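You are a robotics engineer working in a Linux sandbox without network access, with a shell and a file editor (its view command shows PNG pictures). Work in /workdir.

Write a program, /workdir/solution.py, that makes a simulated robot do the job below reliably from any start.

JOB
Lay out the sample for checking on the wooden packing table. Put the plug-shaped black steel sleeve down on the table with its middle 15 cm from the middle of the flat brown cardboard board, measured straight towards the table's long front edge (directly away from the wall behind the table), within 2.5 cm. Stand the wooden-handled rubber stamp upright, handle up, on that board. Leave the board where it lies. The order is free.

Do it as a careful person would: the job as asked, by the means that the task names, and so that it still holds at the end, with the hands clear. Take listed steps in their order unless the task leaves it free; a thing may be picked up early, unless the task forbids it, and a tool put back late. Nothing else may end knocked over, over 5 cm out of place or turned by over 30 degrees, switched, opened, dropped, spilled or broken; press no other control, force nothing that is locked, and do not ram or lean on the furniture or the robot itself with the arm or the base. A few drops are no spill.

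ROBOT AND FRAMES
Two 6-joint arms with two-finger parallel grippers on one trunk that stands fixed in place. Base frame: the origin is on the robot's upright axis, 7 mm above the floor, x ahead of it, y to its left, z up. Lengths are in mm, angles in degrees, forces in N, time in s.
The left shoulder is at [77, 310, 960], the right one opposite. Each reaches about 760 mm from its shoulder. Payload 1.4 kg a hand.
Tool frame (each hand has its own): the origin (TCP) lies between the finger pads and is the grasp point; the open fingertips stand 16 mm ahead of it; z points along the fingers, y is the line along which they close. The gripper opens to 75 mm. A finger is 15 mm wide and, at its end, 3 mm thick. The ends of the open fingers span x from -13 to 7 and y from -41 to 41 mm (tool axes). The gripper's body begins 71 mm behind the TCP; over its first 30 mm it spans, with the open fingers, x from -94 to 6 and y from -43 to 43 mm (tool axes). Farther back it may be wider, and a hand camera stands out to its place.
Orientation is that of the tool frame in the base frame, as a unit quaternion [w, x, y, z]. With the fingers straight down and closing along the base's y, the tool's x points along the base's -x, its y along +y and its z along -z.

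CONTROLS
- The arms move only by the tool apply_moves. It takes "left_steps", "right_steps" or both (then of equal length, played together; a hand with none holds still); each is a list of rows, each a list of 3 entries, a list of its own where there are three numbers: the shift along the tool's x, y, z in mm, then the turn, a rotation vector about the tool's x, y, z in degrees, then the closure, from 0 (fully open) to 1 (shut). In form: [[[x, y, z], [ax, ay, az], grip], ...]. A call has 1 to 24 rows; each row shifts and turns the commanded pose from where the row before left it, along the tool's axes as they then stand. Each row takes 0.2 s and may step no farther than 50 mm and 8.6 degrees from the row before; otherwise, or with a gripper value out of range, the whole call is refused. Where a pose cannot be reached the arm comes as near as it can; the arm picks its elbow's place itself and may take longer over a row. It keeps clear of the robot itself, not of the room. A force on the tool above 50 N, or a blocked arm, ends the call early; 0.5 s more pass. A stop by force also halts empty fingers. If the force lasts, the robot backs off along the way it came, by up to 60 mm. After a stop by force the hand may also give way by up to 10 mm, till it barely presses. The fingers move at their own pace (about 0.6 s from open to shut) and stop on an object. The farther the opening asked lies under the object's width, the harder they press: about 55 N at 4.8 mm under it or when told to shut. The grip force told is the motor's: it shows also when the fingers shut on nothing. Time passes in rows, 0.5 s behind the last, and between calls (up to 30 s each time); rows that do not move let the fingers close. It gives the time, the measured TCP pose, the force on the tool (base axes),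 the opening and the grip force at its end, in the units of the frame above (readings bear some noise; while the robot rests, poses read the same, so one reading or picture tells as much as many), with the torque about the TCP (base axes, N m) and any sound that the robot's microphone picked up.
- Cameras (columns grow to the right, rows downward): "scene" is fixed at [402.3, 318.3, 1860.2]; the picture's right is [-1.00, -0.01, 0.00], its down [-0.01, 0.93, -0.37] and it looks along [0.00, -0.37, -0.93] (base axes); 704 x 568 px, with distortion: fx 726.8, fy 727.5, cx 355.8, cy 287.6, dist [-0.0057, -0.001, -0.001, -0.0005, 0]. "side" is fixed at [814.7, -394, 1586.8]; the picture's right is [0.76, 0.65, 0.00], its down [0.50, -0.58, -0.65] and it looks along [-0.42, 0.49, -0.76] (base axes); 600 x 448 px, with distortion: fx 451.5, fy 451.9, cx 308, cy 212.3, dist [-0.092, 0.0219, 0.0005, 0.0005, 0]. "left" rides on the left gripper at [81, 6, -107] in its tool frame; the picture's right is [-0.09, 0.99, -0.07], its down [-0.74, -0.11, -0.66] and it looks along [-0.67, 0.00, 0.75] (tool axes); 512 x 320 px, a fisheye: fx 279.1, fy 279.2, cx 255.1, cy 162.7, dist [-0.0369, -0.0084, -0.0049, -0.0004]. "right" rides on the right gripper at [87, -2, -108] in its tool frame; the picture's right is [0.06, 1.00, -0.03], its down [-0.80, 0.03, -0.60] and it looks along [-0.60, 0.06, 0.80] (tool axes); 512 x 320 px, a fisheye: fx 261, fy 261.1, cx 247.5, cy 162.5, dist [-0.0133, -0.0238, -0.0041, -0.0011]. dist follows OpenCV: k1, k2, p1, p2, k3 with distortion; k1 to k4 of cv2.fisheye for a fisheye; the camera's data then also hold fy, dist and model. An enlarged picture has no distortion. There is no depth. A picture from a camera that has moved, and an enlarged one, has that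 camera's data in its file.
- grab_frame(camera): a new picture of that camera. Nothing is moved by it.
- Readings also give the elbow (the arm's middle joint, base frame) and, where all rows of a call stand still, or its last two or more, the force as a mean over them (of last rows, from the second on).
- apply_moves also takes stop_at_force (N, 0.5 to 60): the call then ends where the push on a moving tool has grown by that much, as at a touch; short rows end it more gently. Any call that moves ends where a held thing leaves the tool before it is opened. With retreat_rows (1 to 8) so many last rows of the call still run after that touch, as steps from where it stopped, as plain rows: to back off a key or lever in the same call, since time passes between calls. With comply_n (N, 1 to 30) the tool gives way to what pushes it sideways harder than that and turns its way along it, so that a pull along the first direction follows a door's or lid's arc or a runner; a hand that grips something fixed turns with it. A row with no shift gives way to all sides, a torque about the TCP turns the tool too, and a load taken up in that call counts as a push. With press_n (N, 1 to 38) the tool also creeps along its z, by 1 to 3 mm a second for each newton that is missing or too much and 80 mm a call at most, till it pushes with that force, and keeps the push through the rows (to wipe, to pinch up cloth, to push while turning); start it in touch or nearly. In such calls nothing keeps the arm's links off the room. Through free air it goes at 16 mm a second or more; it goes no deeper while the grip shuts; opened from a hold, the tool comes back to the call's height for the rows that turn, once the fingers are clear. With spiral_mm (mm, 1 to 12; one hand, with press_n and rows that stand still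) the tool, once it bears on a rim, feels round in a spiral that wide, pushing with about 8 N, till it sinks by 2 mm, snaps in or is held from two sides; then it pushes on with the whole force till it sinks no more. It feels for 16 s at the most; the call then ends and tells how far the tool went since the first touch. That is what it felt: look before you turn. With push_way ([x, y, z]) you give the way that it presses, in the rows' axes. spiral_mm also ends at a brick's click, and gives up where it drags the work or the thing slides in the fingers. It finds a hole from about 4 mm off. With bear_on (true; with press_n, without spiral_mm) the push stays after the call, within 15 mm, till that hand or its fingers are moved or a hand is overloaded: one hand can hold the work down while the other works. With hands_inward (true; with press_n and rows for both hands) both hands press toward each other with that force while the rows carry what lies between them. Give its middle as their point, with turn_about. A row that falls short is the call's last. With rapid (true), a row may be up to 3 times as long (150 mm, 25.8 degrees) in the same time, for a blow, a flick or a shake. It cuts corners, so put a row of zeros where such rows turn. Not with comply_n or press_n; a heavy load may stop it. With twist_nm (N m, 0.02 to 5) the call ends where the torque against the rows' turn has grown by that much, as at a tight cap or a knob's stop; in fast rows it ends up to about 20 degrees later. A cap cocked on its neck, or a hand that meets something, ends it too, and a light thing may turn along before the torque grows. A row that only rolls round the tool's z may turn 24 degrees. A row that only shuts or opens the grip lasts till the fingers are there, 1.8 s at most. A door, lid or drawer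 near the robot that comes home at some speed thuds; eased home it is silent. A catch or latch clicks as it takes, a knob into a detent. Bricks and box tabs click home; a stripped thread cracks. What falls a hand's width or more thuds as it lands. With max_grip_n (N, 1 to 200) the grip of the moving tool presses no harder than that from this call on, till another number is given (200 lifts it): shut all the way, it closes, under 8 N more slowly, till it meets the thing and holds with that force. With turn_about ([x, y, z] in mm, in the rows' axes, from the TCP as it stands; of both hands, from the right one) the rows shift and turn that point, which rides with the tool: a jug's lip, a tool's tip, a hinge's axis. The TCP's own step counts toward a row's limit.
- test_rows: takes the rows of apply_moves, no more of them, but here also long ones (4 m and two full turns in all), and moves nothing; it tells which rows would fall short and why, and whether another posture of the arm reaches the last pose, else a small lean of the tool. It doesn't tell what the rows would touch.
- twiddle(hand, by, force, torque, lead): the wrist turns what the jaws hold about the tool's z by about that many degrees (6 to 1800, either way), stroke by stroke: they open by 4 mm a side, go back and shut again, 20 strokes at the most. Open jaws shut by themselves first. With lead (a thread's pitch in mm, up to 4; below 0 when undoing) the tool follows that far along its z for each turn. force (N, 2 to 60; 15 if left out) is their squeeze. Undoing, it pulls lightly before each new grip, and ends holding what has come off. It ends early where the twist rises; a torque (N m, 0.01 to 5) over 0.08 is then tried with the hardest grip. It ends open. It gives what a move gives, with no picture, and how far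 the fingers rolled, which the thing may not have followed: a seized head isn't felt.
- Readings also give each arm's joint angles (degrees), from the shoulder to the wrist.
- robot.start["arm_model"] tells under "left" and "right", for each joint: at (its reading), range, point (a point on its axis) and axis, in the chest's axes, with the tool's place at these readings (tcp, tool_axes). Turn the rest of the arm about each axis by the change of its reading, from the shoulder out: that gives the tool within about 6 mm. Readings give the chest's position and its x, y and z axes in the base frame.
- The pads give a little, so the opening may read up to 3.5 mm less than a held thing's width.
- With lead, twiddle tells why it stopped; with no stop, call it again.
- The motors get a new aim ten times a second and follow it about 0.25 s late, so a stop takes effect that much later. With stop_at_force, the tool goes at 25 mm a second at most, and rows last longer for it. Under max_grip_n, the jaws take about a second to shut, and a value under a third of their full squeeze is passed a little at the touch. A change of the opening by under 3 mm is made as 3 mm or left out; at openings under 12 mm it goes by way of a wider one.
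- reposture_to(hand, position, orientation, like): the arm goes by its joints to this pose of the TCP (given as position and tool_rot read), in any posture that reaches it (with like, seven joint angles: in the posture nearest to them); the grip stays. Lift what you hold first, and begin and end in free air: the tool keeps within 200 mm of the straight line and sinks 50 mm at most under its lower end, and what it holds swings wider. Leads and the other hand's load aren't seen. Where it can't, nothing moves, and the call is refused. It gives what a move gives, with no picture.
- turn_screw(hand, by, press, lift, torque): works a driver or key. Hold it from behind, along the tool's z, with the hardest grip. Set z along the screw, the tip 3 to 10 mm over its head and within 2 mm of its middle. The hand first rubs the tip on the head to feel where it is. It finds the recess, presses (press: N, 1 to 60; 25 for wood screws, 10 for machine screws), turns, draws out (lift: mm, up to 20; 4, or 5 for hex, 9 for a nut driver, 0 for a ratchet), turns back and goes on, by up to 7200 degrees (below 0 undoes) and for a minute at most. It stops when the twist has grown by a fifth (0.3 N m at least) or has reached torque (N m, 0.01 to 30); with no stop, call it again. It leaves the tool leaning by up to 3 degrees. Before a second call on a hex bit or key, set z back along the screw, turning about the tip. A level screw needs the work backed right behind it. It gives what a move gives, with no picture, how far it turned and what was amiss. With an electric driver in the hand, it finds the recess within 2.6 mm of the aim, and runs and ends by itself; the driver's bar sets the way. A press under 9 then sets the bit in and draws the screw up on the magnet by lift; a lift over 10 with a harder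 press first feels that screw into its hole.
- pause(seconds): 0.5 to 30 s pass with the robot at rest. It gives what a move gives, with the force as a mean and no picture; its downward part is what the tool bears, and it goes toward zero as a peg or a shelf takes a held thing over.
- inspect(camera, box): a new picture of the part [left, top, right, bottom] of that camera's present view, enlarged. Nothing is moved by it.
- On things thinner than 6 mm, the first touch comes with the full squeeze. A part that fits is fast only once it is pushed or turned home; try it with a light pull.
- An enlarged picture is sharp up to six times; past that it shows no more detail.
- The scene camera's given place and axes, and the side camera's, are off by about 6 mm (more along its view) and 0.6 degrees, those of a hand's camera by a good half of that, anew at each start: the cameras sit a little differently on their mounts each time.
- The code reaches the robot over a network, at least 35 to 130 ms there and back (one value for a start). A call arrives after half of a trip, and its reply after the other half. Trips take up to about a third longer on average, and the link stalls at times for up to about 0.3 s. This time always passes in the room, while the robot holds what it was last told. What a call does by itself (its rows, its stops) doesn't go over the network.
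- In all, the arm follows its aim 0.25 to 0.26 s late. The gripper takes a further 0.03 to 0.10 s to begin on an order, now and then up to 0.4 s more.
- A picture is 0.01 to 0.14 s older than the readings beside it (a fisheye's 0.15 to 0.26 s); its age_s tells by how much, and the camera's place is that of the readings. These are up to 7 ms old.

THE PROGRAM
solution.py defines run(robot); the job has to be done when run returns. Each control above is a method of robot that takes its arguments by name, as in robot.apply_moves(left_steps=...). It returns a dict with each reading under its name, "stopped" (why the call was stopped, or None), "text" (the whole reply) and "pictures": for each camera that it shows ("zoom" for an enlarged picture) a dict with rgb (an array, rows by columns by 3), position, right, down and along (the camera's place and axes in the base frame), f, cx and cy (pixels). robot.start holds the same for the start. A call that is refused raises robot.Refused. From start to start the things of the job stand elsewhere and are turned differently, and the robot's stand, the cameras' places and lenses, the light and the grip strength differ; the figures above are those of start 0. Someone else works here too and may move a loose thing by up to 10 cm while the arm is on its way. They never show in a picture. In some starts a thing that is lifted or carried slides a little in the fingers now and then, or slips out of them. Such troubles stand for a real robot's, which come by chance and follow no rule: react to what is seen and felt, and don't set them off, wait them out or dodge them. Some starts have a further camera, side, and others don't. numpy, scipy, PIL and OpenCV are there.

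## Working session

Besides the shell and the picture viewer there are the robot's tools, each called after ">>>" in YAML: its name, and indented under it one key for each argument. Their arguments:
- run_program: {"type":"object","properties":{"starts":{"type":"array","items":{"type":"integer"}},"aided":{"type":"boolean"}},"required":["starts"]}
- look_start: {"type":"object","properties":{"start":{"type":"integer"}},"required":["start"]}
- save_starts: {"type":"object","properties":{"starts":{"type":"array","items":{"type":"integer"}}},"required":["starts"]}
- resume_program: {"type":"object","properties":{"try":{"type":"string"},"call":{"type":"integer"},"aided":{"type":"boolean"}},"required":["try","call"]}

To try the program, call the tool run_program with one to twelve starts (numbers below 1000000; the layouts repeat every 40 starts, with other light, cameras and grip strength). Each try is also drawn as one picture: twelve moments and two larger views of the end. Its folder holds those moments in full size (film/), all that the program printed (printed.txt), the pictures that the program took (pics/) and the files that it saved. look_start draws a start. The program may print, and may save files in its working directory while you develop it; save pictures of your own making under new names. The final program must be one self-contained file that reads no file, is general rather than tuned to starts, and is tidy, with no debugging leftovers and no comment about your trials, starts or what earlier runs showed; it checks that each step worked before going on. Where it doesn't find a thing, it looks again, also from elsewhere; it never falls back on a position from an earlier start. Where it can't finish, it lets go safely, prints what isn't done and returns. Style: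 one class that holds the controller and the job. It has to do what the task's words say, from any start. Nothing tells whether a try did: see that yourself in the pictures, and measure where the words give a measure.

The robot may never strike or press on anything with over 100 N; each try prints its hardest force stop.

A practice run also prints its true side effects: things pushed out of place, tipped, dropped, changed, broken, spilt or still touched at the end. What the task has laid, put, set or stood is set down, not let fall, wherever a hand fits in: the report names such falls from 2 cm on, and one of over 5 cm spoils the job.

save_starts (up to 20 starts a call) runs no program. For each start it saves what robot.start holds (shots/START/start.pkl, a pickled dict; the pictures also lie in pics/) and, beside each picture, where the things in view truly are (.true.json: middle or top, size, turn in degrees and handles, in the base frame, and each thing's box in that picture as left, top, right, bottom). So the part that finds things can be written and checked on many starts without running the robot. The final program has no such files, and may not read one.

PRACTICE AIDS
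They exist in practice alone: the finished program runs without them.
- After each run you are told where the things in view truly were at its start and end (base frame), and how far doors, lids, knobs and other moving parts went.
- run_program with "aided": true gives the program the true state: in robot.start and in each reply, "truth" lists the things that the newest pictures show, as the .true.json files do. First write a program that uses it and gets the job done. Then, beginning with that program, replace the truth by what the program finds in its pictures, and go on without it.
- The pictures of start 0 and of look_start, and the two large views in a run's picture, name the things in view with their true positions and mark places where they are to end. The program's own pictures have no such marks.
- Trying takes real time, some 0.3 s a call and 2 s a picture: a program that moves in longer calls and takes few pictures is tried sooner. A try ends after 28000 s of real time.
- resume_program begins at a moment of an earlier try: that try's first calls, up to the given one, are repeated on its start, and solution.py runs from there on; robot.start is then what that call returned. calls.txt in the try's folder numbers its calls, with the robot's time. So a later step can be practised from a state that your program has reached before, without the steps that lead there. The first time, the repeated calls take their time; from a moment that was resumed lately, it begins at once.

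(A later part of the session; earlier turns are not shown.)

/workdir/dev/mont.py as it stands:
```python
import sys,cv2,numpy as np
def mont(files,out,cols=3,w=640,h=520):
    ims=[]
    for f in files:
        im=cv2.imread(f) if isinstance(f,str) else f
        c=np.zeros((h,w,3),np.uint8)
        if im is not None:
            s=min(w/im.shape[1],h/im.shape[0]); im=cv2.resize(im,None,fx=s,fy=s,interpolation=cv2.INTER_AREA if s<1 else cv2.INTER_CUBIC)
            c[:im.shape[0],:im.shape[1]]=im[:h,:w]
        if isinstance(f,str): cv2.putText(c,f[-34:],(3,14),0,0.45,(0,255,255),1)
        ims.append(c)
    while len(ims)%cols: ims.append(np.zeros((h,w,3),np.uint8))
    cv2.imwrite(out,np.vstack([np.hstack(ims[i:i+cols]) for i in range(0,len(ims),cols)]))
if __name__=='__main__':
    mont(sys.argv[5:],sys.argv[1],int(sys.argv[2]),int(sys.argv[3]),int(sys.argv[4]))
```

View /workdir/dev/m1.png

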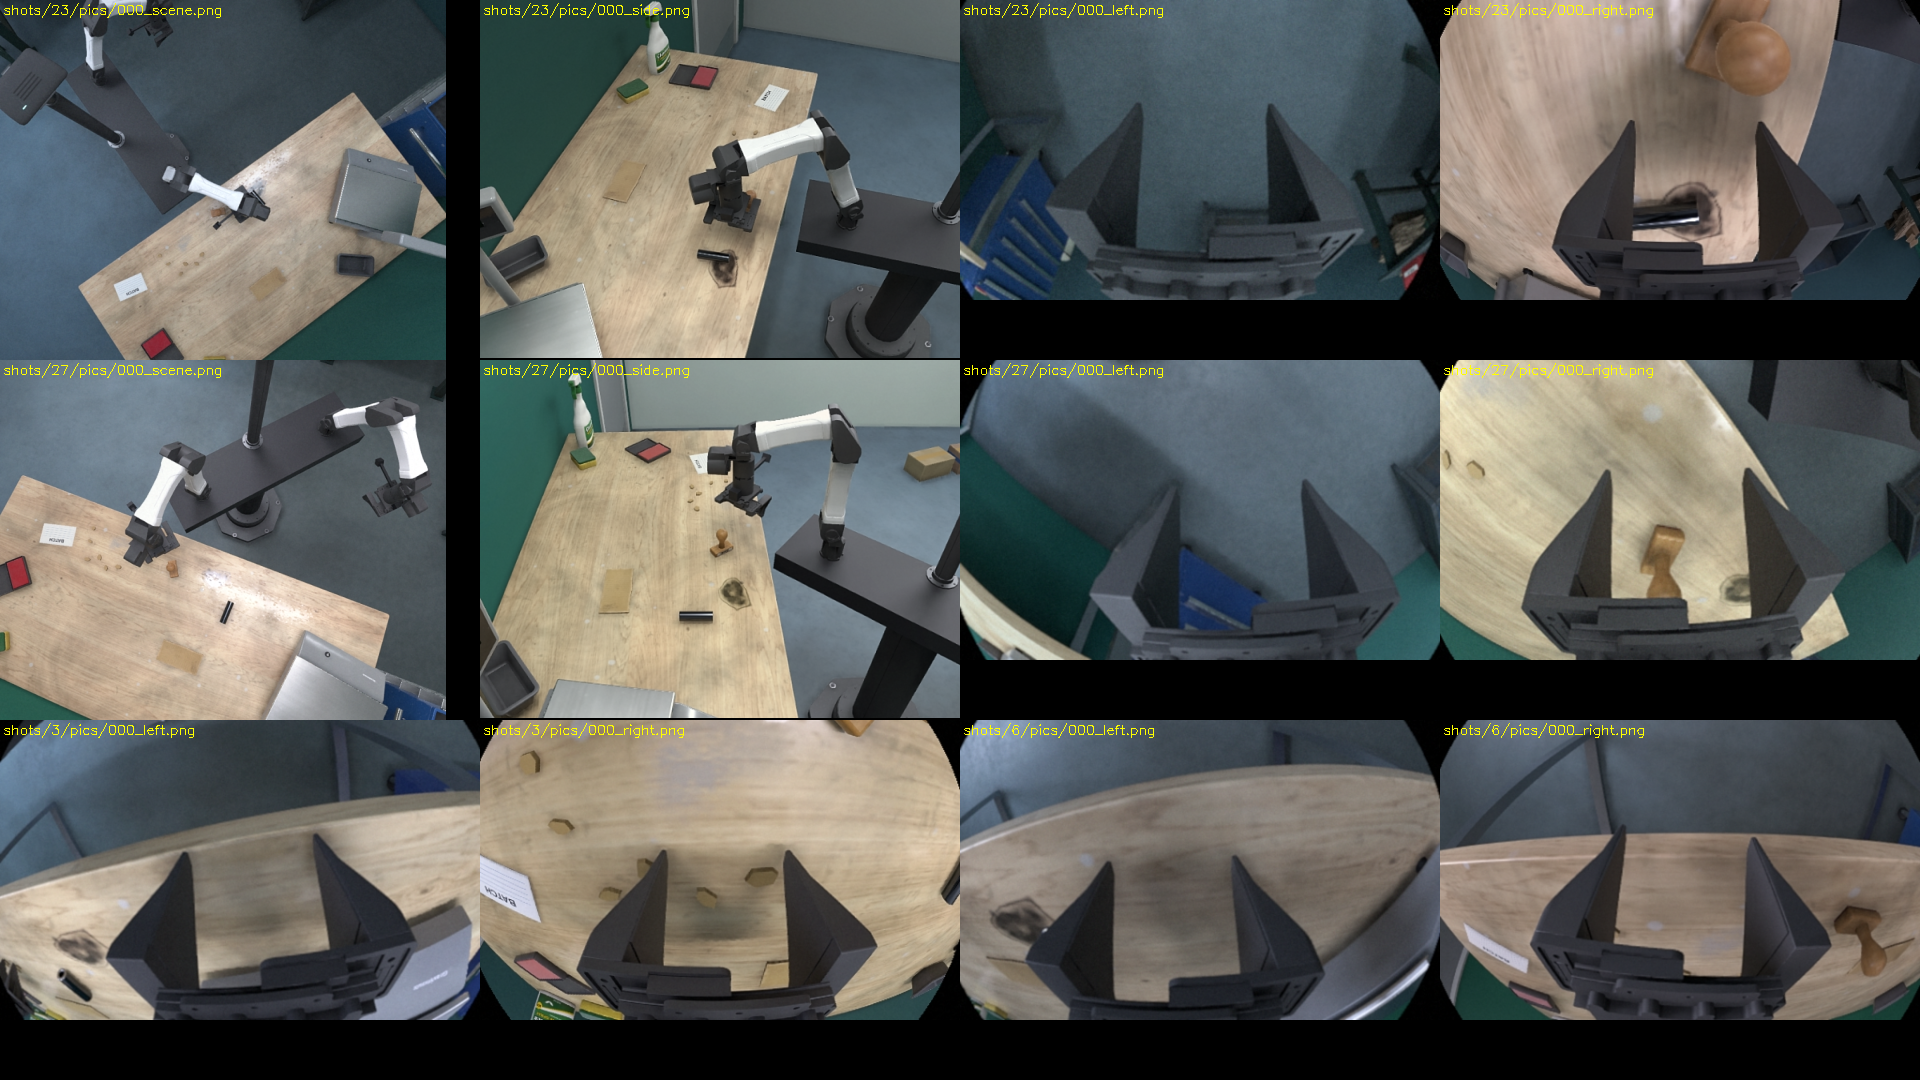

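```bash
cd /workdir && cat > dev/lib0.py <<'E'
import numpy as np, cv2, pickle, json
from scipy.spatial.transform import Rotation as Rot
def unit(v):
    v=np.asarray(v,float); return v/np.linalg.norm(v,axis=-1,keepdims=True)
def rotv(v): return cv2.Rodrigues(np.asarray(v,float))[0]
def quat(q): return Rot.from_quat([q[1],q[2],q[3],q[0]]).as_matrix()
class View:
    def __init__(s,p):
        s.rgb=np.asarray(p['rgb']); s.pos=np.array(p['position'],float)
        s.R=np.array([p['right'],p['down'],p['along']],float).T
        s.K=np.array([[p['f'],0,p['cx']],[0,p.get('fy',p['f']),p['cy']],[0,0,1.]])
        s.fish=p.get('model')=='fisheye'; s.dist=np.array(p.get('dist',np.zeros(5)),float)
    def project(s,P):
        c=(np.atleast_2d(P)-s.pos)@s.R
        if s.fish:
            r=np.hypot(c[:,0],c[:,1])+1e-9; t=np.arctan2(r,c[:,2]); k=s.dist
            td=t*(1+k[0]*t**2+k[1]*t**4+k[2]*t**6+k[3]*t**8)
            return c[:,:2]*(td/r)[:,None]*[s.K[0,0],s.K[1,1]]+s.K[:2,2]
        return cv2.projectPoints(c,np.zeros(3),np.zeros(3),s.K,s.dist)[0][:,0]
    def rays(s,uv):
        uv=np.asarray(uv,float).reshape(-1,1,2)
        n=(cv2.fisheye.undistortPoints(uv,s.K,s.dist) if s.fish else cv2.undistortPoints(uv,s.K,s.dist))[:,0]
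        return unit(np.c_[n,np.ones(len(n))])@s.R.T
class Kin:
    def __init__(s,start,hand):
        m=start['arm_model'][hand]; A=np.array(start['chest axes']).T; c=np.array(start['chest position'])
        s.idx=[i for i,a in enumerate(m['axis']) if np.any(a)]
        s.q0=np.radians(m['at'])[s.idx]; s.lim=np.radians(m['range'])[s.idx]
        s.pt=(np.array(m['point'])@A.T+c)[s.idx]; s.ax=unit((np.array(m['axis'])@A.T)[s.idx])
        s.tcp=A@m['tcp']+c; s.R0=A@np.array(m['tool_axes']).T
    def fk(s,q):
        R=np.eye(3);t=np.zeros(3);P=[];X=[]
        for p,a,d in zip(s.pt,s.ax,q-s.q0):
            P.append(R@p+t);X.append(R@a);r=rotv(a*d); t=t+R@(p-r@p); R=R@r
        return R@s.tcp+t,R@s.R0,np.array(P),np.array(X)
    def ik(s,p,R,q=None):
        q=s.q0.copy() if q is None else q.copy()
        for _ in range(80):
            t,r,P,X=s.fk(q); e=np.r_[p-t,200*Rot.from_matrix(R@r.T).as_rotvec()]
            if np.linalg.norm(e)<.3: return q
            J=np.vstack([np.cross(X,t-P).T,200*X.T]); d=np.linalg.solve(J.T@J+100*np.eye(6),J.T@e)
            q=np.clip(q+d*min(1,.4/np.abs(d).max()),s.lim[:,0],s.lim[:,1])
        return None
def attitude(az,pitch,roll=0):
    return rotv([0,0,np.radians(az)])@rotv([0,-np.radians(pitch),0])@np.diag([-1.,1,-1])@rotv([0,0,np.radians(roll)])
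E
cat > dev/t1.py <<'E'
from lib0 import *
d=pickle.load(open('../shots/0/start.pkl','rb'))
k=Kin(d,'right')
print(k.R0, quat(d['right_tool_rot']))
for z in (855,900,945,990):
  for pitch in (-30,-15,0,15,30,40,45,50,55,60,70):
    ok=[]
    for r in range(150,800,5):
        q=k.ik(np.array([60+r,-300,z]),attitude(0,pitch))
        if q is not None: ok.append((r,np.degrees(q).round()))
    print(z,pitch,ok[0],ok[-1])
E
cd dev && time python3 t1.py
```

```text
[[-1.00000022e+00 -9.00000000e-04 -9.30014000e-03]
 [-9.00000000e-04  1.00000022e+00 -6.98140000e-04]
 [ 9.30000000e-03 -7.00000000e-04 -1.00000000e+00]] [[-9.99966001e-01 -1.99996600e-03 -7.99986400e-03]
 [-1.99996600e-03  9.99998000e-01 -7.99986400e-06]
 [ 7.99986400e-03  7.99986400e-06 -9.99968001e-01]]
855 -30 (150, array([  0.,  22., 123.,  66.,  90.,  -0.])) (310, array([ 0., 52., 70., 88., 90., -0.]))
855 -15 (150, array([  0.,   6., 133.,  56.,  90.,  -0.])) (395, array([ 0., 60., 48., 87., 90., -0.]))
855 0 (150, array([ -0., -10., 143.,  47.,  90.,  -0.])) (470, array([ 0., 68., 28., 84., 90., -0.]))
855 15 (150, array([ -0., -28., 154.,  39.,  90.,  -0.])) (535, array([ 0., 69., 24., 72., 90., -0.]))
855 30 (150, array([  0., -49., 164.,  35.,  90.,   0.])) (600, array([ 0., 70., 27., 54., 90., -0.]))
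855 40 (150, array([  0., -67., 170.,  37.,  90.,   0.])) (645, array([ 0., 75., 21., 45., 90.,  0.]))
855 45 (150, array([  0., -78., 172.,  40.,  90.,   0.])) (665, array([ 0., 75., 22., 38., 90.,  0.]))
855 50 (155, array([  0., -87., 175.,  42.,  90.,   0.])) (685, array([ 0., 78., 20., 32., 90.,  0.]))
855 55 (245, array([ -0., -35., 174., -15.,  90.,  -0.])) (700, array([ 0., 76., 27., 22., 90.,  0.]))
855 60 (275, array([ -0., -20., 174., -34.,  90.,  -0.])) (715, array([ 0., 76., 29., 14., 90.,  0.]))
855 70 (315, array([  0.,   5., 175., -69.,  90.,  -0.])) (745, array([ 0., 83., 23.,  3., 90.,  0.]))
900 -30 (150, array([  0.,  16., 119.,  76.,  90.,  -0.])) (265, array([ 0., 38., 84., 88., 90., -0.]))
900 -15 (150, array([  0.,   1., 127.,  67.,  90.,  -0.])) (365, array([ 0., 49., 58., 88., 90., -0.]))
900 0 (150, array([  0., -15., 136.,  59.,  90.,  -0.])) (450, array([ 0., 59., 35., 86., 90., -0.]))
900 15 (150, array([  0., -32., 145.,  52.,  90.,   0.])) (520, array([ 0., 64., 25., 77., 90., -0.]))
900 30 (150, array([  0., -51., 154.,  47.,  90.,   0.])) (585, array([ 0., 63., 29., 58., 90., -0.]))
900 40 (150, array([  0., -65., 159.,  46.,  90.,  -0.])) (630, array([ 0., 66., 28., 46., 90., -0.]))
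900 45 (150, array([  0., -73., 162.,  46.,  90.,   0.])) (655, array([ 0., 71., 20., 44., 90.,  0.]))
900 50 (150, array([  0., -82., 165.,  47.,  90.,   0.])) (675, array([ 0., 72., 22., 37., 90.,  0.]))
900 55 (160, array([  0., -87., 167.,  44.,  90.,   0.])) (695, array([ 0., 75., 18., 32., 90.,  0.]))
900 60 (180, array([  0., -87., 171.,  36.,  90.,   0.])) (710, array([ 0., 73., 26., 21., 90.,  0.]))
900 70 (290, array([ -0., -30., 175., -35.,  90.,  -0.])) (740, array([ 0., 77., 26.,  7., 90.,  0.]))
945 -30 (150, array([  0.,  11., 113.,  86.,  90.,  -0.])) (185, array([  0.,  19., 104.,  88.,  90.,  -0.]))
945 -15 (150, array([ -0.,  -2., 119.,  78.,  90.,  -0.])) (310, array([ 0., 33., 75., 88., 90., -0.]))
945 0 (150, array([  0., -17., 127.,  70.,  90.,  -0.])) (420, array([ 0., 48., 45., 87., 90., -0.]))
945 15 (150, array([  0., -32., 135.,  63.,  90.,  -0.])) (500, array([ 0., 58., 25., 82., 90., -0.]))
945 30 (150, array([  0., -49., 143.,  56.,  90.,  -0.])) (570, array([ 0., 61., 23., 66., 90., -0.]))
945 40 (150, array([  0., -62., 149.,  53.,  90.,   0.])) (615, array([ 0., 62., 26., 53., 90., -0.]))
945 45 (150, array([  0., -68., 152.,  52.,  90.,   0.])) (640, array([ 0., 66., 20., 49., 90.,  0.]))
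945 50 (150, array([  0., -75., 154.,  51.,  90.,   0.])) (660, array([ 0., 65., 25., 40., 90.,  0.]))
945 55 (150, array([  0., -82., 157.,  50.,  90.,   0.])) (680, array([ 0., 66., 26., 33., 90.,  0.]))
945 60 (160, array([  0., -87., 160.,  47.,  90.,   0.])) (700, array([ 0., 69., 24., 27., 90.,  0.]))
945 70 (200, array([  0., -87., 169.,  29.,  90.,   0.])) (735, array([ 0., 75., 20., 15., 90.,  0.]))Traceback (most recent call last):
  File "/workdir/dev/t1.py", line 11, in <module>
    print(z,pitch,ok[0],ok[-1])
                  ~~^^^
IndexError: list index out of range

real	0m25.392s
user	0m25.437s
sys	0m0.088s
```

```bash
cd /workdir && cat > dev/exp_base.py <<'E'

class X:
    def __init__(s,robot):
        s.r=robot; s.st=robot.start; s.log=[]; s.n=0
        s.kin={h:Kin(robot.start,h) for h in('left','right')}
        s.cmd={h:(np.array(s.st[h+'_position'],float),quat(s.st[h+'_tool_rot'])) for h in s.kin}
        s.grip={h:0. for h in s.kin}; s.T={}; s.upd(robot.start)
    def upd(s,o):
        tr=o.get('truth')
        if tr:
            if isinstance(tr,dict): tr=tr.get('things',tr)
            for t in tr: s.T[t['name']]=t
    def pose(s,h): return np.array(s.st[h+'_position'],float),quat(s.st[h+'_tool_rot'])
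    def show(s,h,tag=''):
        p,R=s.pose(h); cp,cR=s.cmd[h]
        print(tag,'t',s.st['t'],'cmd',cp.round(1),'err',(p-cp).round(1),'rot',np.degrees(Rot.from_matrix(R@cR.T).as_rotvec()).round(1),'F',s.st[h+'_force'],'gap',s.st[h+'_finger_gap'],s.st[h+'_grip_force'],s.st['stopped'])
    def go(s,h,p=None,R=None,grip=None,step=30,tag='',still=0,**kw):
        p0,R0=s.cmd[h]; p=p0 if p is None else np.array(p,float); R=R0 if R is None else R
        if grip is not None: s.grip[h]=grip
        w=Rot.from_matrix(R0.T@R).as_rotvec(); n=int(max(1,np.ceil(np.linalg.norm(p-p0)/step),np.ceil(np.degrees(np.linalg.norm(w))/7)))
        rows=[[((R0@rotv(w*i/n)).T@(p-p0)/n).tolist(),np.degrees(w/n).tolist(),s.grip[h]] for i in range(n)]+[[[0,0,0],[0,0,0],s.grip[h]]]*still
        for i in range(0,len(rows),24):
            s.st=s.r.apply_moves(**{h+'_steps':rows[i:i+24]},**kw); s.upd(s.st)
        s.cmd[h]=(p,R); s.show(h,tag); return s.st
    def pic(s,cam,tag,box=None):
        o=s.r.grab_frame(camera=cam) if box is None else s.r.inspect(camera=cam,box=[int(b) for b in box])
        s.upd(o); s.log.append((tag,cam,box,o,{k:v for k,v in s.st.items() if k!='pictures'})); return View(o['pictures'][cam if box is None else 'zoom'])
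    def zoom(s,cam,v,P,half,tag):
        u=v.project(P)[0]; H,W=v.rgb.shape[:2]; u=np.clip(u,half,[W-half,H-half]); return s.pic(cam,tag,[u[0]-half,u[1]-half,u[0]+half,u[1]+half])
    def az(s,h,p): b=s.kin[h].pt[0]; return np.degrees(np.arctan2(p[1]-b[1],p[0]-b[0]))
    def save(s): pickle.dump(s.log,open('log.pkl','wb'))
E
cat > dev/e1.py <<'E'
def run(robot):
    x=X(robot); print(type(robot.start.get('truth')), robot.start.keys())
    C=lambda n:np.array(x.T[n]['centre'],float)
    sc=View(robot.start['pictures']['scene']); sd=View(robot.start['pictures']['side'])
    for n,hf in(('rubber stamp',45),('steel sleeve',45),('cardboard offcut',75)):
        x.zoom('scene',sc,C(n),hf,n); x.zoom('side',sd,C(n),hf*.7,n)
    o=x.log[-1][3]; print(o.keys(),o['text'],{k:(v if k!='rgb' else v.shape) for k,v in o['pictures']['zoom'].items()})
    h='right'; ball=C('rubber stamp'); ball[2]=x.T['rubber stamp']['foot_top_z'][1]-15
    R=attitude(x.az(h,ball),55)
    o=x.go(h,x.cmd[h][0]+[0,0,40],tag='up'); print(o.keys(),o['pictures'].keys(),o['text'])
    x.go(h,tag='still');x.go(h,tag='still')
    x.go(h,ball+[0,0,130],attitude(x.az(h,ball),0),tag='above0'); x.pic(h,'above0')
    x.go(h,ball+[0,0,100]-R[:,2]*60,R,tag='above'); x.pic(h,'above')
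    x.go(h,tag='still');x.go(h,tag='still')
    x.go(h,ball-R[:,2]*70,R,tag='pre'); v=x.pic(h,'pre'); x.zoom(h,v,ball,100,'pre'); x.zoom('scene',sc,ball,80,'pre');x.zoom('side',sd,ball,70,'pre')
    x.go(h,ball-R[:,2]*35,R,tag='pre2',step=10); v=x.pic(h,'pre2')
    x.go(h,ball,R,tag='at',step=10); v=x.pic(h,'at'); x.zoom('scene',sc,ball,80,'at');x.zoom('side',sd,ball,70,'at')
    x.go(h,grip=1,tag='close',max_grip_n=25); x.pic(h,'closed')
    x.go(h,ball+[0,0,30],tag='lift',step=10); x.pic(h,'lift')
    b=C('cardboard offcut'); b[2]=ball[2]+5; R=attitude(x.az(h,b),55)
    x.go(h,b+[0,0,35],R,tag='over'); x.pic(h,'over'); x.zoom('side',sd,b,90,'over');x.zoom('scene',sc,b,90,'over')
    for dz in range(32,-14,-3): x.go(h,b+[0,0,dz],tag='down %d'%dz,still=2)
    x.pic(h,'down'); x.zoom('side',sd,b,90,'down'); print(x.T['rubber stamp'])
    x.go(h,grip=0,tag='open'); x.go(h,b-R[:,2]*60+[0,0,30],tag='back'); x.pic(h,'back');x.go(h,b-R[:,2]*160+[0,0,80],tag='back')
    x.save()
E
cat dev/lib0.py dev/exp_base.py dev/e1.py > solution.py
```

```text
(no output)
```

>>> run_program:
  starts: [0]
  aided: true

```text
start 0: the program ran to its end; ended at 43 s after 56 calls; force stops 0; side effects: none; picture: runs/003_start0/film.png
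truly, at the start (base frame, mm): steel sleeve middle [382.0, 149.0, 856.0], turned -168.0 degrees; packing table top top [693.0, 64.0, 845.0], turned -83.0 degrees; rubber stamp middle [427.0, -167.0, 882.0], turned 67.0 degrees; cardboard offcut middle [695.0, -50.0, 847.0], turned 97.0 degrees; cardboard crumb middle [490.0, -339.0, 846.0], turned -142.0 degrees; cardboard crumb middle [570.0, -182.0, 847.0], turned 101.0 degrees; cardboard crumb middle [537.0, -323.0, 847.0], turned -96.0 degrees; cardboard crumb middle [572.0, -260.0, 846.0], turned -136.0 degrees; cardboard crumb middle [593.0, -219.0, 846.0], turned -136.0 degrees; cardboard crumb middle [597.0, -297.0, 846.0], turned 108.0 degrees; shop scale tare button middle [631.0, 287.0, 907.0], slid to -0.0 (shut 0.0, open 2.0); shop scale middle [684.0, 428.0, 1048.0], turned -44.0 degrees
truly, at the end (base frame, mm): steel sleeve middle [382.0, 149.0, 856.0], turned -168.0 degrees; packing table top top [693.0, 64.0, 845.0], turned -83.0 degrees; rubber stamp middle [427.0, -167.0, 882.0], turned 67.0 degrees; cardboard offcut middle [695.0, -50.0, 847.0], turned 97.0 degrees; cardboard crumb middle [570.0, -182.0, 847.0], turned 101.0 degrees; cardboard crumb middle [593.0, -219.0, 846.0], turned -136.0 degrees; cardboard crumb middle [572.0, -260.0, 846.0], turned -136.0 degrees; cardboard crumb middle [597.0, -297.0, 846.0], turned 108.0 degrees; cardboard crumb middle [537.0, -323.0, 847.0], turned -96.0 degrees; cardboard crumb middle [490.0, -339.0, 846.0], turned -142.0 degrees; shop scale tare button middle [631.0, 287.0, 907.0], slid to -0.0 (shut 0.0, open 2.0); batch card middle [600.0, -477.0, 846.0], turned -111.0 degrees; shop scale middle [684.0, 428.0, 1048.0], turned -44.0 degrees
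truly, parts that move: shop scale tare button slides from 0 (shut) to 2 (open) mm: -0 at the start, -0 to -0 on the way, -0 at the end
0. 945.] err [-55.4 -47.9 -15.6] rot [ 0.7 -0.4 -9.5] F [-10.3, -4.0, -1.4] gap 0.0 9.5 None
down 32 t 21.6 cmd [695. -50. 942.] err [-55.2 -48.6 -13.5] rot [ 0.7 -0.4 -9.5] F [-4.8, -0.3, -0.3] gap 0.0 8.8 None
down 29 t 22.8 cmd [695. -50. 939.] err [-55.  -48.6 -11.9] rot [ 0.8 -0.4 -9.4] F [-1.3, -0.3, 2.1] gap 0.0 9.4 None
down 26 t 24.0 cmd [695. -50. 936.] err [-53.9 -48.2  -9.6] rot [ 0.8 -0.6 -9.4] F [-0.2, 1.1, 2.7] gap 0.0 9.8 None
down 23 t 25.1 cmd [695. -50. 933.] err [-53.7 -48.1 -10.7] rot [ 0.7 -0.5 -9.4] F [-0.1, 0.5, 2.2] gap 0.0 10.4 None
down 20 t 26.3 cmd [695. -50. 930.] err [-54.1 -48.5 -10.2] rot [ 0.7 -0.5 -9.4] F [0.3, -0.1, 1.4] gap 0.0 9.4 None
down 17 t 27.4 cmd [695. -50. 927.] err [-53.9 -48.1 -10.7] rot [ 0.7 -0.5 -9.4] F [0.5, 0.7, 0.9] gap 0.0 9.1 None
down 14 t 28.6 cmd [695. -50. 924.] err [-53.6 -48.   -9.9] rot [ 0.8 -0.6 -9.4] F [0.4, 0.9, 1.4] gap 0.0 9.3 None
down 11 t 29.7 cmd [695. -50. 921.] err [-53.4 -47.8 -10.7] rot [ 0.7 -0.5 -9.5] F [-0.5, 0.2, 1.2] gap 0.0 9.4 None
down 8 t 30.9 cmd [695. -50. 918.] err [-53.7 -47.9 -10.9] rot [ 0.7 -0.6 -9.3] F [0.5, 1.2, 1.8] gap 0.0 9.6 None
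down 5 t 32.0 cmd [695. -50. 915.] err [-53.3 -47.9  -9.3] rot [ 0.7 -0.6 -9.3] F [-0.1, 0.3, 2.3] gap 0.0 10.0 None
down 2 t 33.2 cmd [695. -50. 912.] err [-53.6 -48.3 -10.5] rot [ 0.7 -0.5 -9.4] F [-0.8, -0.1, 1.9] gap 0.0 9.6 None
down -1 t 34.3 cmd [695. -50. 909.] err [-54.2 -48.2 -10.2] rot [ 0.7 -0.5 -9.4] F [-0.6, -0.4, 2.1] gap 0.0 9.2 None
down -4 t 35.5 cmd [695. -50. 906.] err [-53.6 -48.1  -8.8] rot [ 0.8 -0.7 -9.4] F [0.2, 1.4, 2.4] gap 0.0 9.5 None
down -7 t 36.6 cmd [695. -50. 903.] err [-53.7 -48.2  -9.5] rot [ 0.6 -0.6 -9.5] F [0.3, -0.4, 0.9] gap 0.0 9.6 None
down -10 t 37.8 cmd [695. -50. 900.] err [-53.5 -48.1 -10.3] rot [ 0.6 -0.6 -9.5] F [-0.8, -0.1, 2.1] gap 0.0 9.2 None
down -13 t 39.0 cmd [695. -50. 897.] err [-52.9 -47.9  -9.5] rot [ 0.7 -0.6 -9.4] F [-0.1, 0.4, 2.0] gap 0.0 9.9 None
{'name': 'rubber stamp', 'centre': [427.0, -167.0, 882.0], 'size': [60.0, 31.0, 76.0], 'yaw': 67.0, 'tilt': 0, 'foot_top_z': [845.0, 920.0], 'handles': [[427.0, -167.0, 903.0]]}
open t 40.4 cmd [695. -50. 897.] err [-53.7 -48.3 -10.9] rot [ 0.5 -0.7 -9.3] F [0.4, 0.5, 1.6] gap 74.9 0.1 None
back t 41.8 cmd [649.3 -68.  974.4] err [-53.1 -42.3 -19.4] rot [ 0.1 -0.6 -9.1] F [4.8, 1.2, -0.3] gap 74.9 0.0 None
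back t 43.4 cmd [ 573.   -98.  1081.8] err [-59.1 -31.9 -28.2] rot [-0.2  0.5 -9. ] F [0.4, -0.4, -2.7] gap 74.9 0.0 None
```

```bash
cd /workdir/runs/003_start0 && ls . pics | head -80 | tr '\n' ' '; head -c 6000 printed.txt; head -24 calls.txt | cut -c1-250
```

```text
.: calls.txt film film.png log.pkl pics printed.txt solution.py  pics: 000_left.json 000_left.png 000_right.json 000_right.png 000_scene.json 000_scene.png 000_side.json 000_side.png 001_zoom.json 001_zoom.png 002_zoom.json 002_zoom.png 003_zoom.json 003_zoom.png 004_zoom.json 004_zoom.png 005_zoom.json 005_zoom.png 006_zoom.json 006_zoom.png 011_right.json 011_right.png 014_right.json 014_right.png 018_right.json 018_right.png 019_zoom.json 019_zoom.png 020_zoom.json 020_zoom.png 021_zoom.json 021_zoom.png 023_right.json 023_right.png 026_right.json 026_right.png 027_zoom.json 027_zoom.png 028_zoom.json 028_zoom.png 030_right.json 030_right.png 033_right.json 033_right.png 035_right.json 035_right.png 036_zoom.json 036_zoom.png 037_zoom.json 037_zoom.png 057_right.json 057_right.png 058_zoom.json 058_zoom.png 062_right.json 062_right.png <class 'list'> dict_keys(['stopped', 'text', 't', 'left_position', 'left_tool_rot', 'left_force', 'left_ft_torque', 'left_finger_gap', 'left_grip_force', 'left_joint angles', 'left_elbow', 'right_position', 'right_tool_rot', 'right_force', 'right_ft_torque', 'right_finger_gap', 'right_grip_force', 'right_joint angles', 'right_elbow', 'chest position', 'chest axes', 'truth', 'pictures', 'arm_model'])
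dict_keys(['stopped', 'text', '4.12 times; it has an f, cx and cy of its own', 'truth', 'pictures']) 4.12 times; it has an f, cx and cy of its own {'position': array([ 814.7, -394. , 1586.8]), 'right': array([0.7598, 0.6501, 0.    ]), 'down': array([ 0.4955, -0.5791, -0.6474]), 'along': array([-0.4209,  0.4919, -0.7621]), 'f': 1862.1, 'cx': -17.1, 'cy': -300.6, 'age_s': 0.066, 'rgb': (447, 600, 3)}
up t 1.1 cmd [ 280.6 -176.6 1064.7] err [ -0.4  -0.4 -33.6] rot [0. 0. 0.] F [-3.0, -1.8, -2.2] gap 74.9 0.0 None
dict_keys(['stopped', 'text', 't', 'left_position', 'left_tool_rot', 'left_force', 'left_ft_torque', 'left_finger_gap', 'left_grip_force', 'left_joint angles', 'left_elbow', 'right_position', 'right_tool_rot', 'right_force', 'right_ft_torque', 'right_finger_gap', 'right_grip_force', 'right_joint angles', 'right_elbow', 'right hand out of reach, approached as far as the arm can', "right joints allow a turn about the tool's z of", 'chest position', 'chest axes', 'truth', 'pictures']) dict_keys([]) t: 1.1
left_position: [272.8, 447.8, 1022.7]
left_tool_rot: [0.002, -0.001, 1.0, 0.004]
left_force: [0.0, -0.7, -1.1]
left_ft_torque: [-0.01, -0.04, 0.03]
left_finger_gap: 74.9
left_grip_force: 0.2
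left_joint angles: [-29.7, 5.6, 0.0, 89.0, 85.0, 90.3, -29.6]
left_elbow: [99.9, 323.1, 1222.9]
right_position: [280.2, -177.0, 1031.1]
right_tool_rot: [-0.004, -0.001, 1.0, 0.0]
right_force: [-3.0, -1.8, -2.2]
right_ft_torque: [0.0, -0.01, 0.01]
right_finger_gap: 74.9
right_grip_force: 0.0
right_joint angles: [24.9, 5.6, 0.0, 87.1, 87.7, 89.8, 24.8]
right_elbow: [101.0, -280.9, 1223.1]
right hand out of reach, approached as far as the arm can: row 1 (row 1: joint 4 at its end (1 is at the shoulder); short by 12.0 mm and 0.0 degrees)
right joints allow a turn about the tool's z of: [90.0, -150.0]
chest position: [0.0, 0.0, 959.9]
chest axes: [[1.0, 0.0, 0.0], [0.0, 1.0, 0.0], [0.0, 0.0, 1.0]]
still t 1.9 cmd [ 280.6 -176.6 1064.7] err [ -0.4  -0.4 -33.6] rot [ 0.  -0.1  0. ] F [-3.0, -0.4, -2.5] gap 74.9 0.1 None
still t 2.6 cmd [ 280.6 -176.6 1064.7] err [ -0.4  -0.4 -33.6] rot [ 0.  -0.1  0. ] F [-1.1, -1.3, -2.5] gap 74.9 0.0 None
above0 t 3.8 cmd [ 427. -167. 1035.] err [-73.6  -3.6 -17.7] rot [ 0.1  0.1 -9.4] F [-5.5, -1.7, -3.5] gap 74.9 0.1 None
above t 6.0 cmd [ 380.8 -183.7 1039.4] err [-70.3   2.5 -19.2] rot [ 0.5  0.1 -9.3] F [3.9, -0.8, 3.3] gap 74.9 0.0 None
still t 6.8 cmd [ 380.8 -183.7 1039.4] err [-70.8   2.2 -20.1] rot [ 0.4  0.2 -9.2] F [1.1, 0.5, 2.4] gap 74.9 0.1 None
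still t 7.6 cmd [ 380.8 -183.7 1039.4] err [-70.8   2.2 -20.1] rot [ 0.4  0.2 -9.2] F [0.9, 0.0, 1.9] gap 74.9 0.1 None
pre t 8.9 cmd [ 373.1 -186.5  945.2] err [-69.4   3.9 -18.5] rot [ 0.5 -0.2 -9.1] F [-0.2, -0.9, 3.1] gap 74.9 0.1 None
pre2 t 10.5 cmd [ 400.  -176.8  925.1] err [-68.8  -0.2 -17.2] rot [ 0.4 -0.3 -9.7] F [-0.4, 0.8, 2.6] gap 74.9 0.1 None
at t 11.9 cmd [ 427. -167.  905.] err [-71.4  -6.  -21.1] rot [-0.   0.2 -9.5] F [-2.0, -0.4, 0.7] gap 74.9 0.1 None
close t 16.5 cmd [ 427. -167.  905.] err [-69.3  -4.9 -20.2] rot [ 0.4 -0.3 -9.1] F [0.1, 0.3, -0.1] gap 0.0 9.1 None
lift t 17.7 cmd [ 427. -167.  935.] err [-71.1  -5.3 -24.4] rot [ 0.2 -0.  -9.1] F [-0.4, -1.1, -2.6] gap 0.0 9.2 None
over t 20.3 cmd [695. -50. 945.] err [-55.4 -47.9 -15.6] rot [ 0.7 -0.4 -9.5] F [-10.3, -4.0, -1.4] gap 0.0 9.5 None
down 32 t 21.6 cmd [695. -50. 942.] err [-55.2 -48.6 -13.5] rot [ 0.7 -0.4 -9.5] F [-4.8, -0.3, -0.3] gap 0.0 8.8 None
down 29 t 22.8 cmd [695. -50. 939.] err [-55.  -48.6 -11.9] rot [ 0.8 -0.4 -9.4] F [-1.3, -0.3, 2.1] gap 0.0 9.4 None
down 26 t 24.0 cmd [695. -50. 936.] err [-53.9 -48.2  -9.6] rot [ 0.8 -0.6 -9.4] F [-0.2, 1.1, 2.7] gap 0.0 9.8 None
down 23 t 25.1 cmd [695. -50. 933.] err [-53.7 -48.1 -10.7] rot [ 0.7 -0.5 -9.4] F [-0.1, 0.5, 2.2] gap 0.0 10.4 None
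down 20 t 26.3 cmd [695. -50. 930.] err [-54.1 -48.5 -10.2] rot [ 0.7 -0.5 -9.4] F [0.3, -0.1, 1.4] gap 0.0 9.4 None
down 17 t 27.4 cmd [695. -50. 927.] err [-53.9 -48.1 -10.7] rot [ 0.7 -0.5 -9.4] F [0.5, 0.7, 0.9] gap 0.0 9.1 None
down 14 t 28.6 cmd [695. -50. 924.] err [-53.6 -48.   -9.9] rot [ 0.8 -0.6 -9.4] F [0.4, 0.9, 1.4] gap 0.0 9.3 None
down 11 t 29.7 cmd [695. -50. 921.] err [-53.4 -47.8 -10.7] rot [ 0.7 -0.5 -9.5] F [-0.5, 0.2, 1.2] gap 0.0 9.4 None
down 8 t 30.9 cmd [695. -50. 918.] err [-53.7 -47.9 -10.9] rot [ 0.7 -0.6 -9.3] F [0.5, 1.2, 1.8] gap 0.0 9.6 None
down 5 t 32.0 cmd [695. -50. 915.] err [-53.3 -47.9  -9.3] rot [ 0.7 -0.6 -9.3] F [-0.1, 0.3, 2.3] gap 0.0 10.0 None
down 2 t 33.2 cmd [695. -50. 912.] err [-53.6 -48.3 -10.5] rot [ 0.7 -0.5 -9.4] F [-0.8, -0.1, 1.9] gap 0.0 9.6 None
down -1 t 34.3 cmd [695. -50. 909.] err [-54.2 -48.2 -10.2] rot [ 0.7 -0.5 -9.4] F [-0.6, -0.4, 2.1] gap 0.0 9.2 None
down -4 t 35.5 cmd [695. -50. 906.] err [-53.6 -48.1  -8.8] rot [ 0.8 -0.7 -9.4] F [0.2, 1.4, 2.4] gap 0.0 9.5 None
down -7 t 36.6 cmd [695. -50. 903.] err [-53.7 -48.2  -9.5] rot [ 0.6 -0.6 -9.5] F [0.3, -0.4, 0.9] gap 0.0 9.6 None
down -10 t 37.8 cmd [695. -50. 900.] err [-53.5 -48.1 -10.3] rot [ 0.6 -0.6 -9.5] F [-0.8, -0.1, 2.1] gap 0.0 9.2 None
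down -13 t 39.0 cmd [695. -50. 897.] err [-52.9 -47.9  -9.5] rot [ 0.7 -0.6 -9.4] F [-0.1, 0.4, 2.0] gap 0.0 9.9 None
{'name': 'rubber stamp', 'centre': [427.0, -167.0, 882.0], 'size': [60.0, 31.0, 76.0], 'yaw': 67.0, 'tilt': 0, 'foot_top_z': [845.0, 920.0], 'handles': [[427.0, -167.0, 903.0]]}
open t 40.4 cmd [695. -50. 897.] err [-53.7 -48.3 -10.9] rot [ 0.5 -0.7 -9.3] F [0.4, 0.5, 1.6] gap 74.9 0.1 None
back t 41.8 cmd [649.3 -68.  974.4] err [-53.1 -42.3 -19.4] rot [ 0.1 -0.1 0.1 s inspect
2 0.1 s inspect
3 0.2 s inspect
4 0.2 s inspect
5 0.3 s inspect
6 0.4 s inspect
7 1.1 s apply_moves
8 1.9 s apply_moves
9 2.6 s apply_moves
10 3.8 s apply_moves
11 3.8 s grab_frame
12 6.0 s apply_moves
13 6.1 s grab_frame
14 6.8 s apply_moves
15 7.6 s apply_moves
16 8.9 s apply_moves
17 9.0 s grab_frame
18 9.0 s inspect
19 9.1 s inspect
20 9.2 s inspect
21 10.5 s apply_moves
22 10.6 s grab_frame
23 11.9 s apply_moves
24 12.0 s grab_frame
```

```bash
cd /workdir && python3 dev/mont.py dev/m1.png 3 560 450 runs/003_start0/pics/00{1,3,5,2,4,6}_zoom.png; cat runs/003_start0/pics/001_zoom.json runs/003_start0/pics/019_zoom.json runs/003_start0/pics/018_right.json
```

```text
{"position": [402.3, 318.3, 1860.2], "right": [-0.9999, -0.012, 0.0], "down": [-0.0112, 0.9295, -0.3687], "along": [0.0044, -0.3687, -0.9296], "f": 4604.3, "cx": 432.9, "cy": 674.6, "age_s": 0.103}{"position": [168.6, -209.8, 916.1], "right": [-0.2496, 0.968, -0.0252], "down": [-0.0476, 0.0137, 0.9988], "along": [0.9672, 0.2505, 0.0426], "f": 569.9, "cx": 323.6, "cy": 323.6, "age_s": 0.23}{"position": [168.7, -209.8, 916.1], "right": [-0.2495, 0.968, -0.0252], "down": [-0.0477, 0.0136, 0.9988], "along": [0.9672, 0.2504, 0.0427], "f": 261.0, "cx": 247.5, "cy": 162.5, "fy": 261.1, "dist": [-0.0133, -0.0238, -0.0041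, -0.0011], "model": "fisheye", "age_s": 0.236}
```

View /workdir/dev/m1.png

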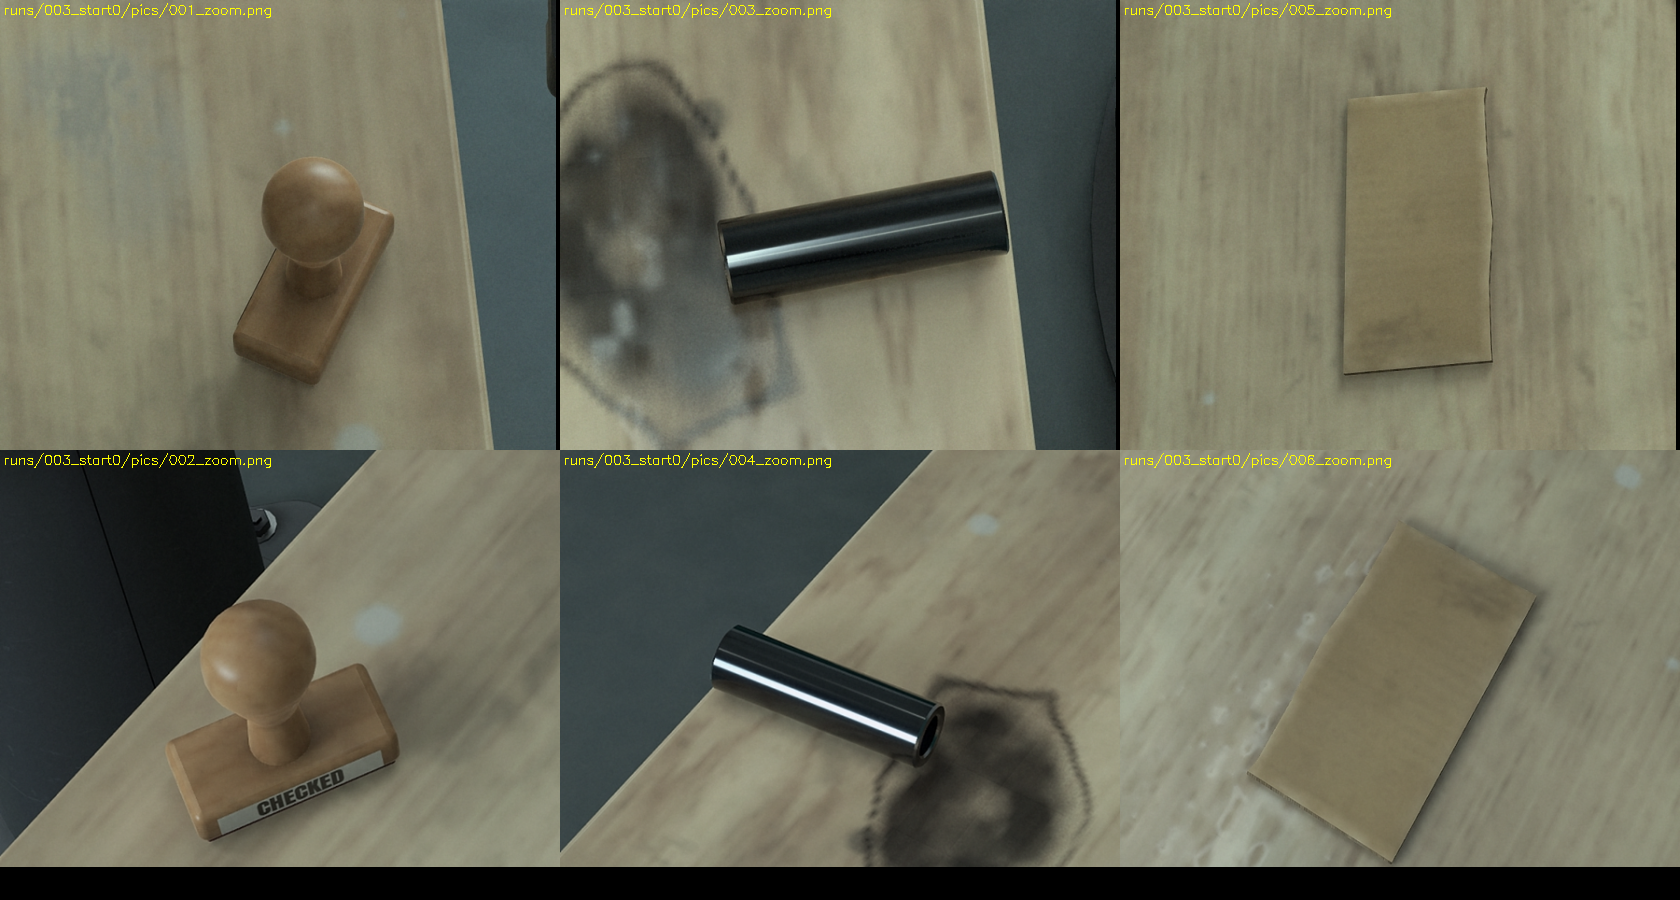

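```bash
cd /workdir && cat >> dev/exp_base.py <<'E'
    def q(s,h): return np.radians(s.st[h+'_joint angles'])[s.kin[h].idx]
    def swing(s,h,p,R,tag=''):
        k=s.kin[h]; q0=k.ik(*s.cmd[h],s.q(h)); q1=k.ik(np.array(p,float),R,q0)
        if q1 is None: print('NO IK',tag); return
        n=int(np.ceil(np.abs(q1-q0).max()/np.radians(3.5)))+1
        P=[s.cmd[h]]+[k.fk(q0+(q1-q0)*(i+1)/n)[:2] for i in range(n-1)]+[(np.array(p,float),R)]
        rows=[[(a[1].T@(b[0]-a[0])).tolist(),np.degrees(Rot.from_matrix(a[1].T@b[1]).as_rotvec()).tolist(),s.grip[h]] for a,b in zip(P,P[1:])]
        for i in range(0,len(rows),24):
            s.st=s.r.apply_moves(**{h+'_steps':rows[i:i+24]})
            for l in s.st['text'].split('\n'):
                if 'reach' in l: print(l)
        s.cmd[h]=P[-1]; s.show(h,tag); print('   fk-read',(k.fk(s.q(h))[0]-s.pose(h)[0]).round(1),np.degrees(s.q(h)-q1).round(1))
E
cat > dev/e1.py <<'E'
def run(robot):
    x=X(robot)
    C=lambda n:np.array(x.T[n]['centre'],float)
    sc=View(robot.start['pictures']['scene']); sd=View(robot.start['pictures']['side'])
    h='right'; ball=C('rubber stamp'); ball[2]=x.T['rubber stamp']['foot_top_z'][1]-15
    R=attitude(x.az(h,ball),58)
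    x.swing(h,x.cmd[h][0]*[1,1,0]+[0,0,ball[2]+110],attitude(x.az(h,x.cmd[h][0]),25),tag='up')
    x.swing(h,ball+[0,0,80],attitude(x.az(h,ball),20),tag='above20'); x.pic(h,'above20')
    x.swing(h,ball+[0,0,50]-R[:,2]*60,R,tag='above'); x.pic(h,'above'); x.pic('scene','above')
    ball=C('rubber stamp'); ball[2]=x.T['rubber stamp']['foot_top_z'][1]-15
    x.go(h,tag='still');x.go(h,tag='still')
    x.go(h,ball-R[:,2]*70,R,tag='pre'); v=x.pic(h,'pre'); x.zoom(h,v,ball,100,'pre'); x.zoom('scene',sc,ball,80,'pre');x.zoom('side',sd,ball,70,'pre')
    x.go(h,ball-R[:,2]*35,R,tag='pre2',step=10); v=x.pic(h,'pre2')
    x.go(h,ball,R,tag='at',step=10); v=x.pic(h,'at'); x.zoom('scene',sc,ball,80,'at');x.zoom('side',sd,ball,70,'at')
    x.go(h,grip=1,tag='close',max_grip_n=25); x.pic(h,'closed')
    x.go(h,ball+[0,0,30],tag='lift',step=10); x.pic(h,'lift'); print(x.T['rubber stamp'])
    b=C('cardboard offcut'); b[2]=ball[2]+5; R=attitude(x.az(h,b),58)
    x.go(h,b+[0,0,35],R,tag='over'); x.pic(h,'over'); x.zoom('side',sd,b,90,'over');x.zoom('scene',sc,b,90,'over'); print(x.T['rubber stamp'])
    for dz in range(20,-17,-3): x.go(h,b+[0,0,dz],tag='down %d'%dz,still=2)
    x.pic(h,'down'); x.zoom('side',sd,b,90,'down'); print(x.T['rubber stamp'])
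    x.go(h,b,tag='ease')
    x.go(h,grip=0,tag='open'); x.go(h,b-R[:,2]*60+[0,0,10],tag='back'); x.pic(h,'back');x.go(h,b-R[:,2]*160+[0,0,40],tag='back')
    x.save()
E
cat dev/lib0.py dev/exp_base.py dev/e1.py > solution.py
```

```text
(no output)
```

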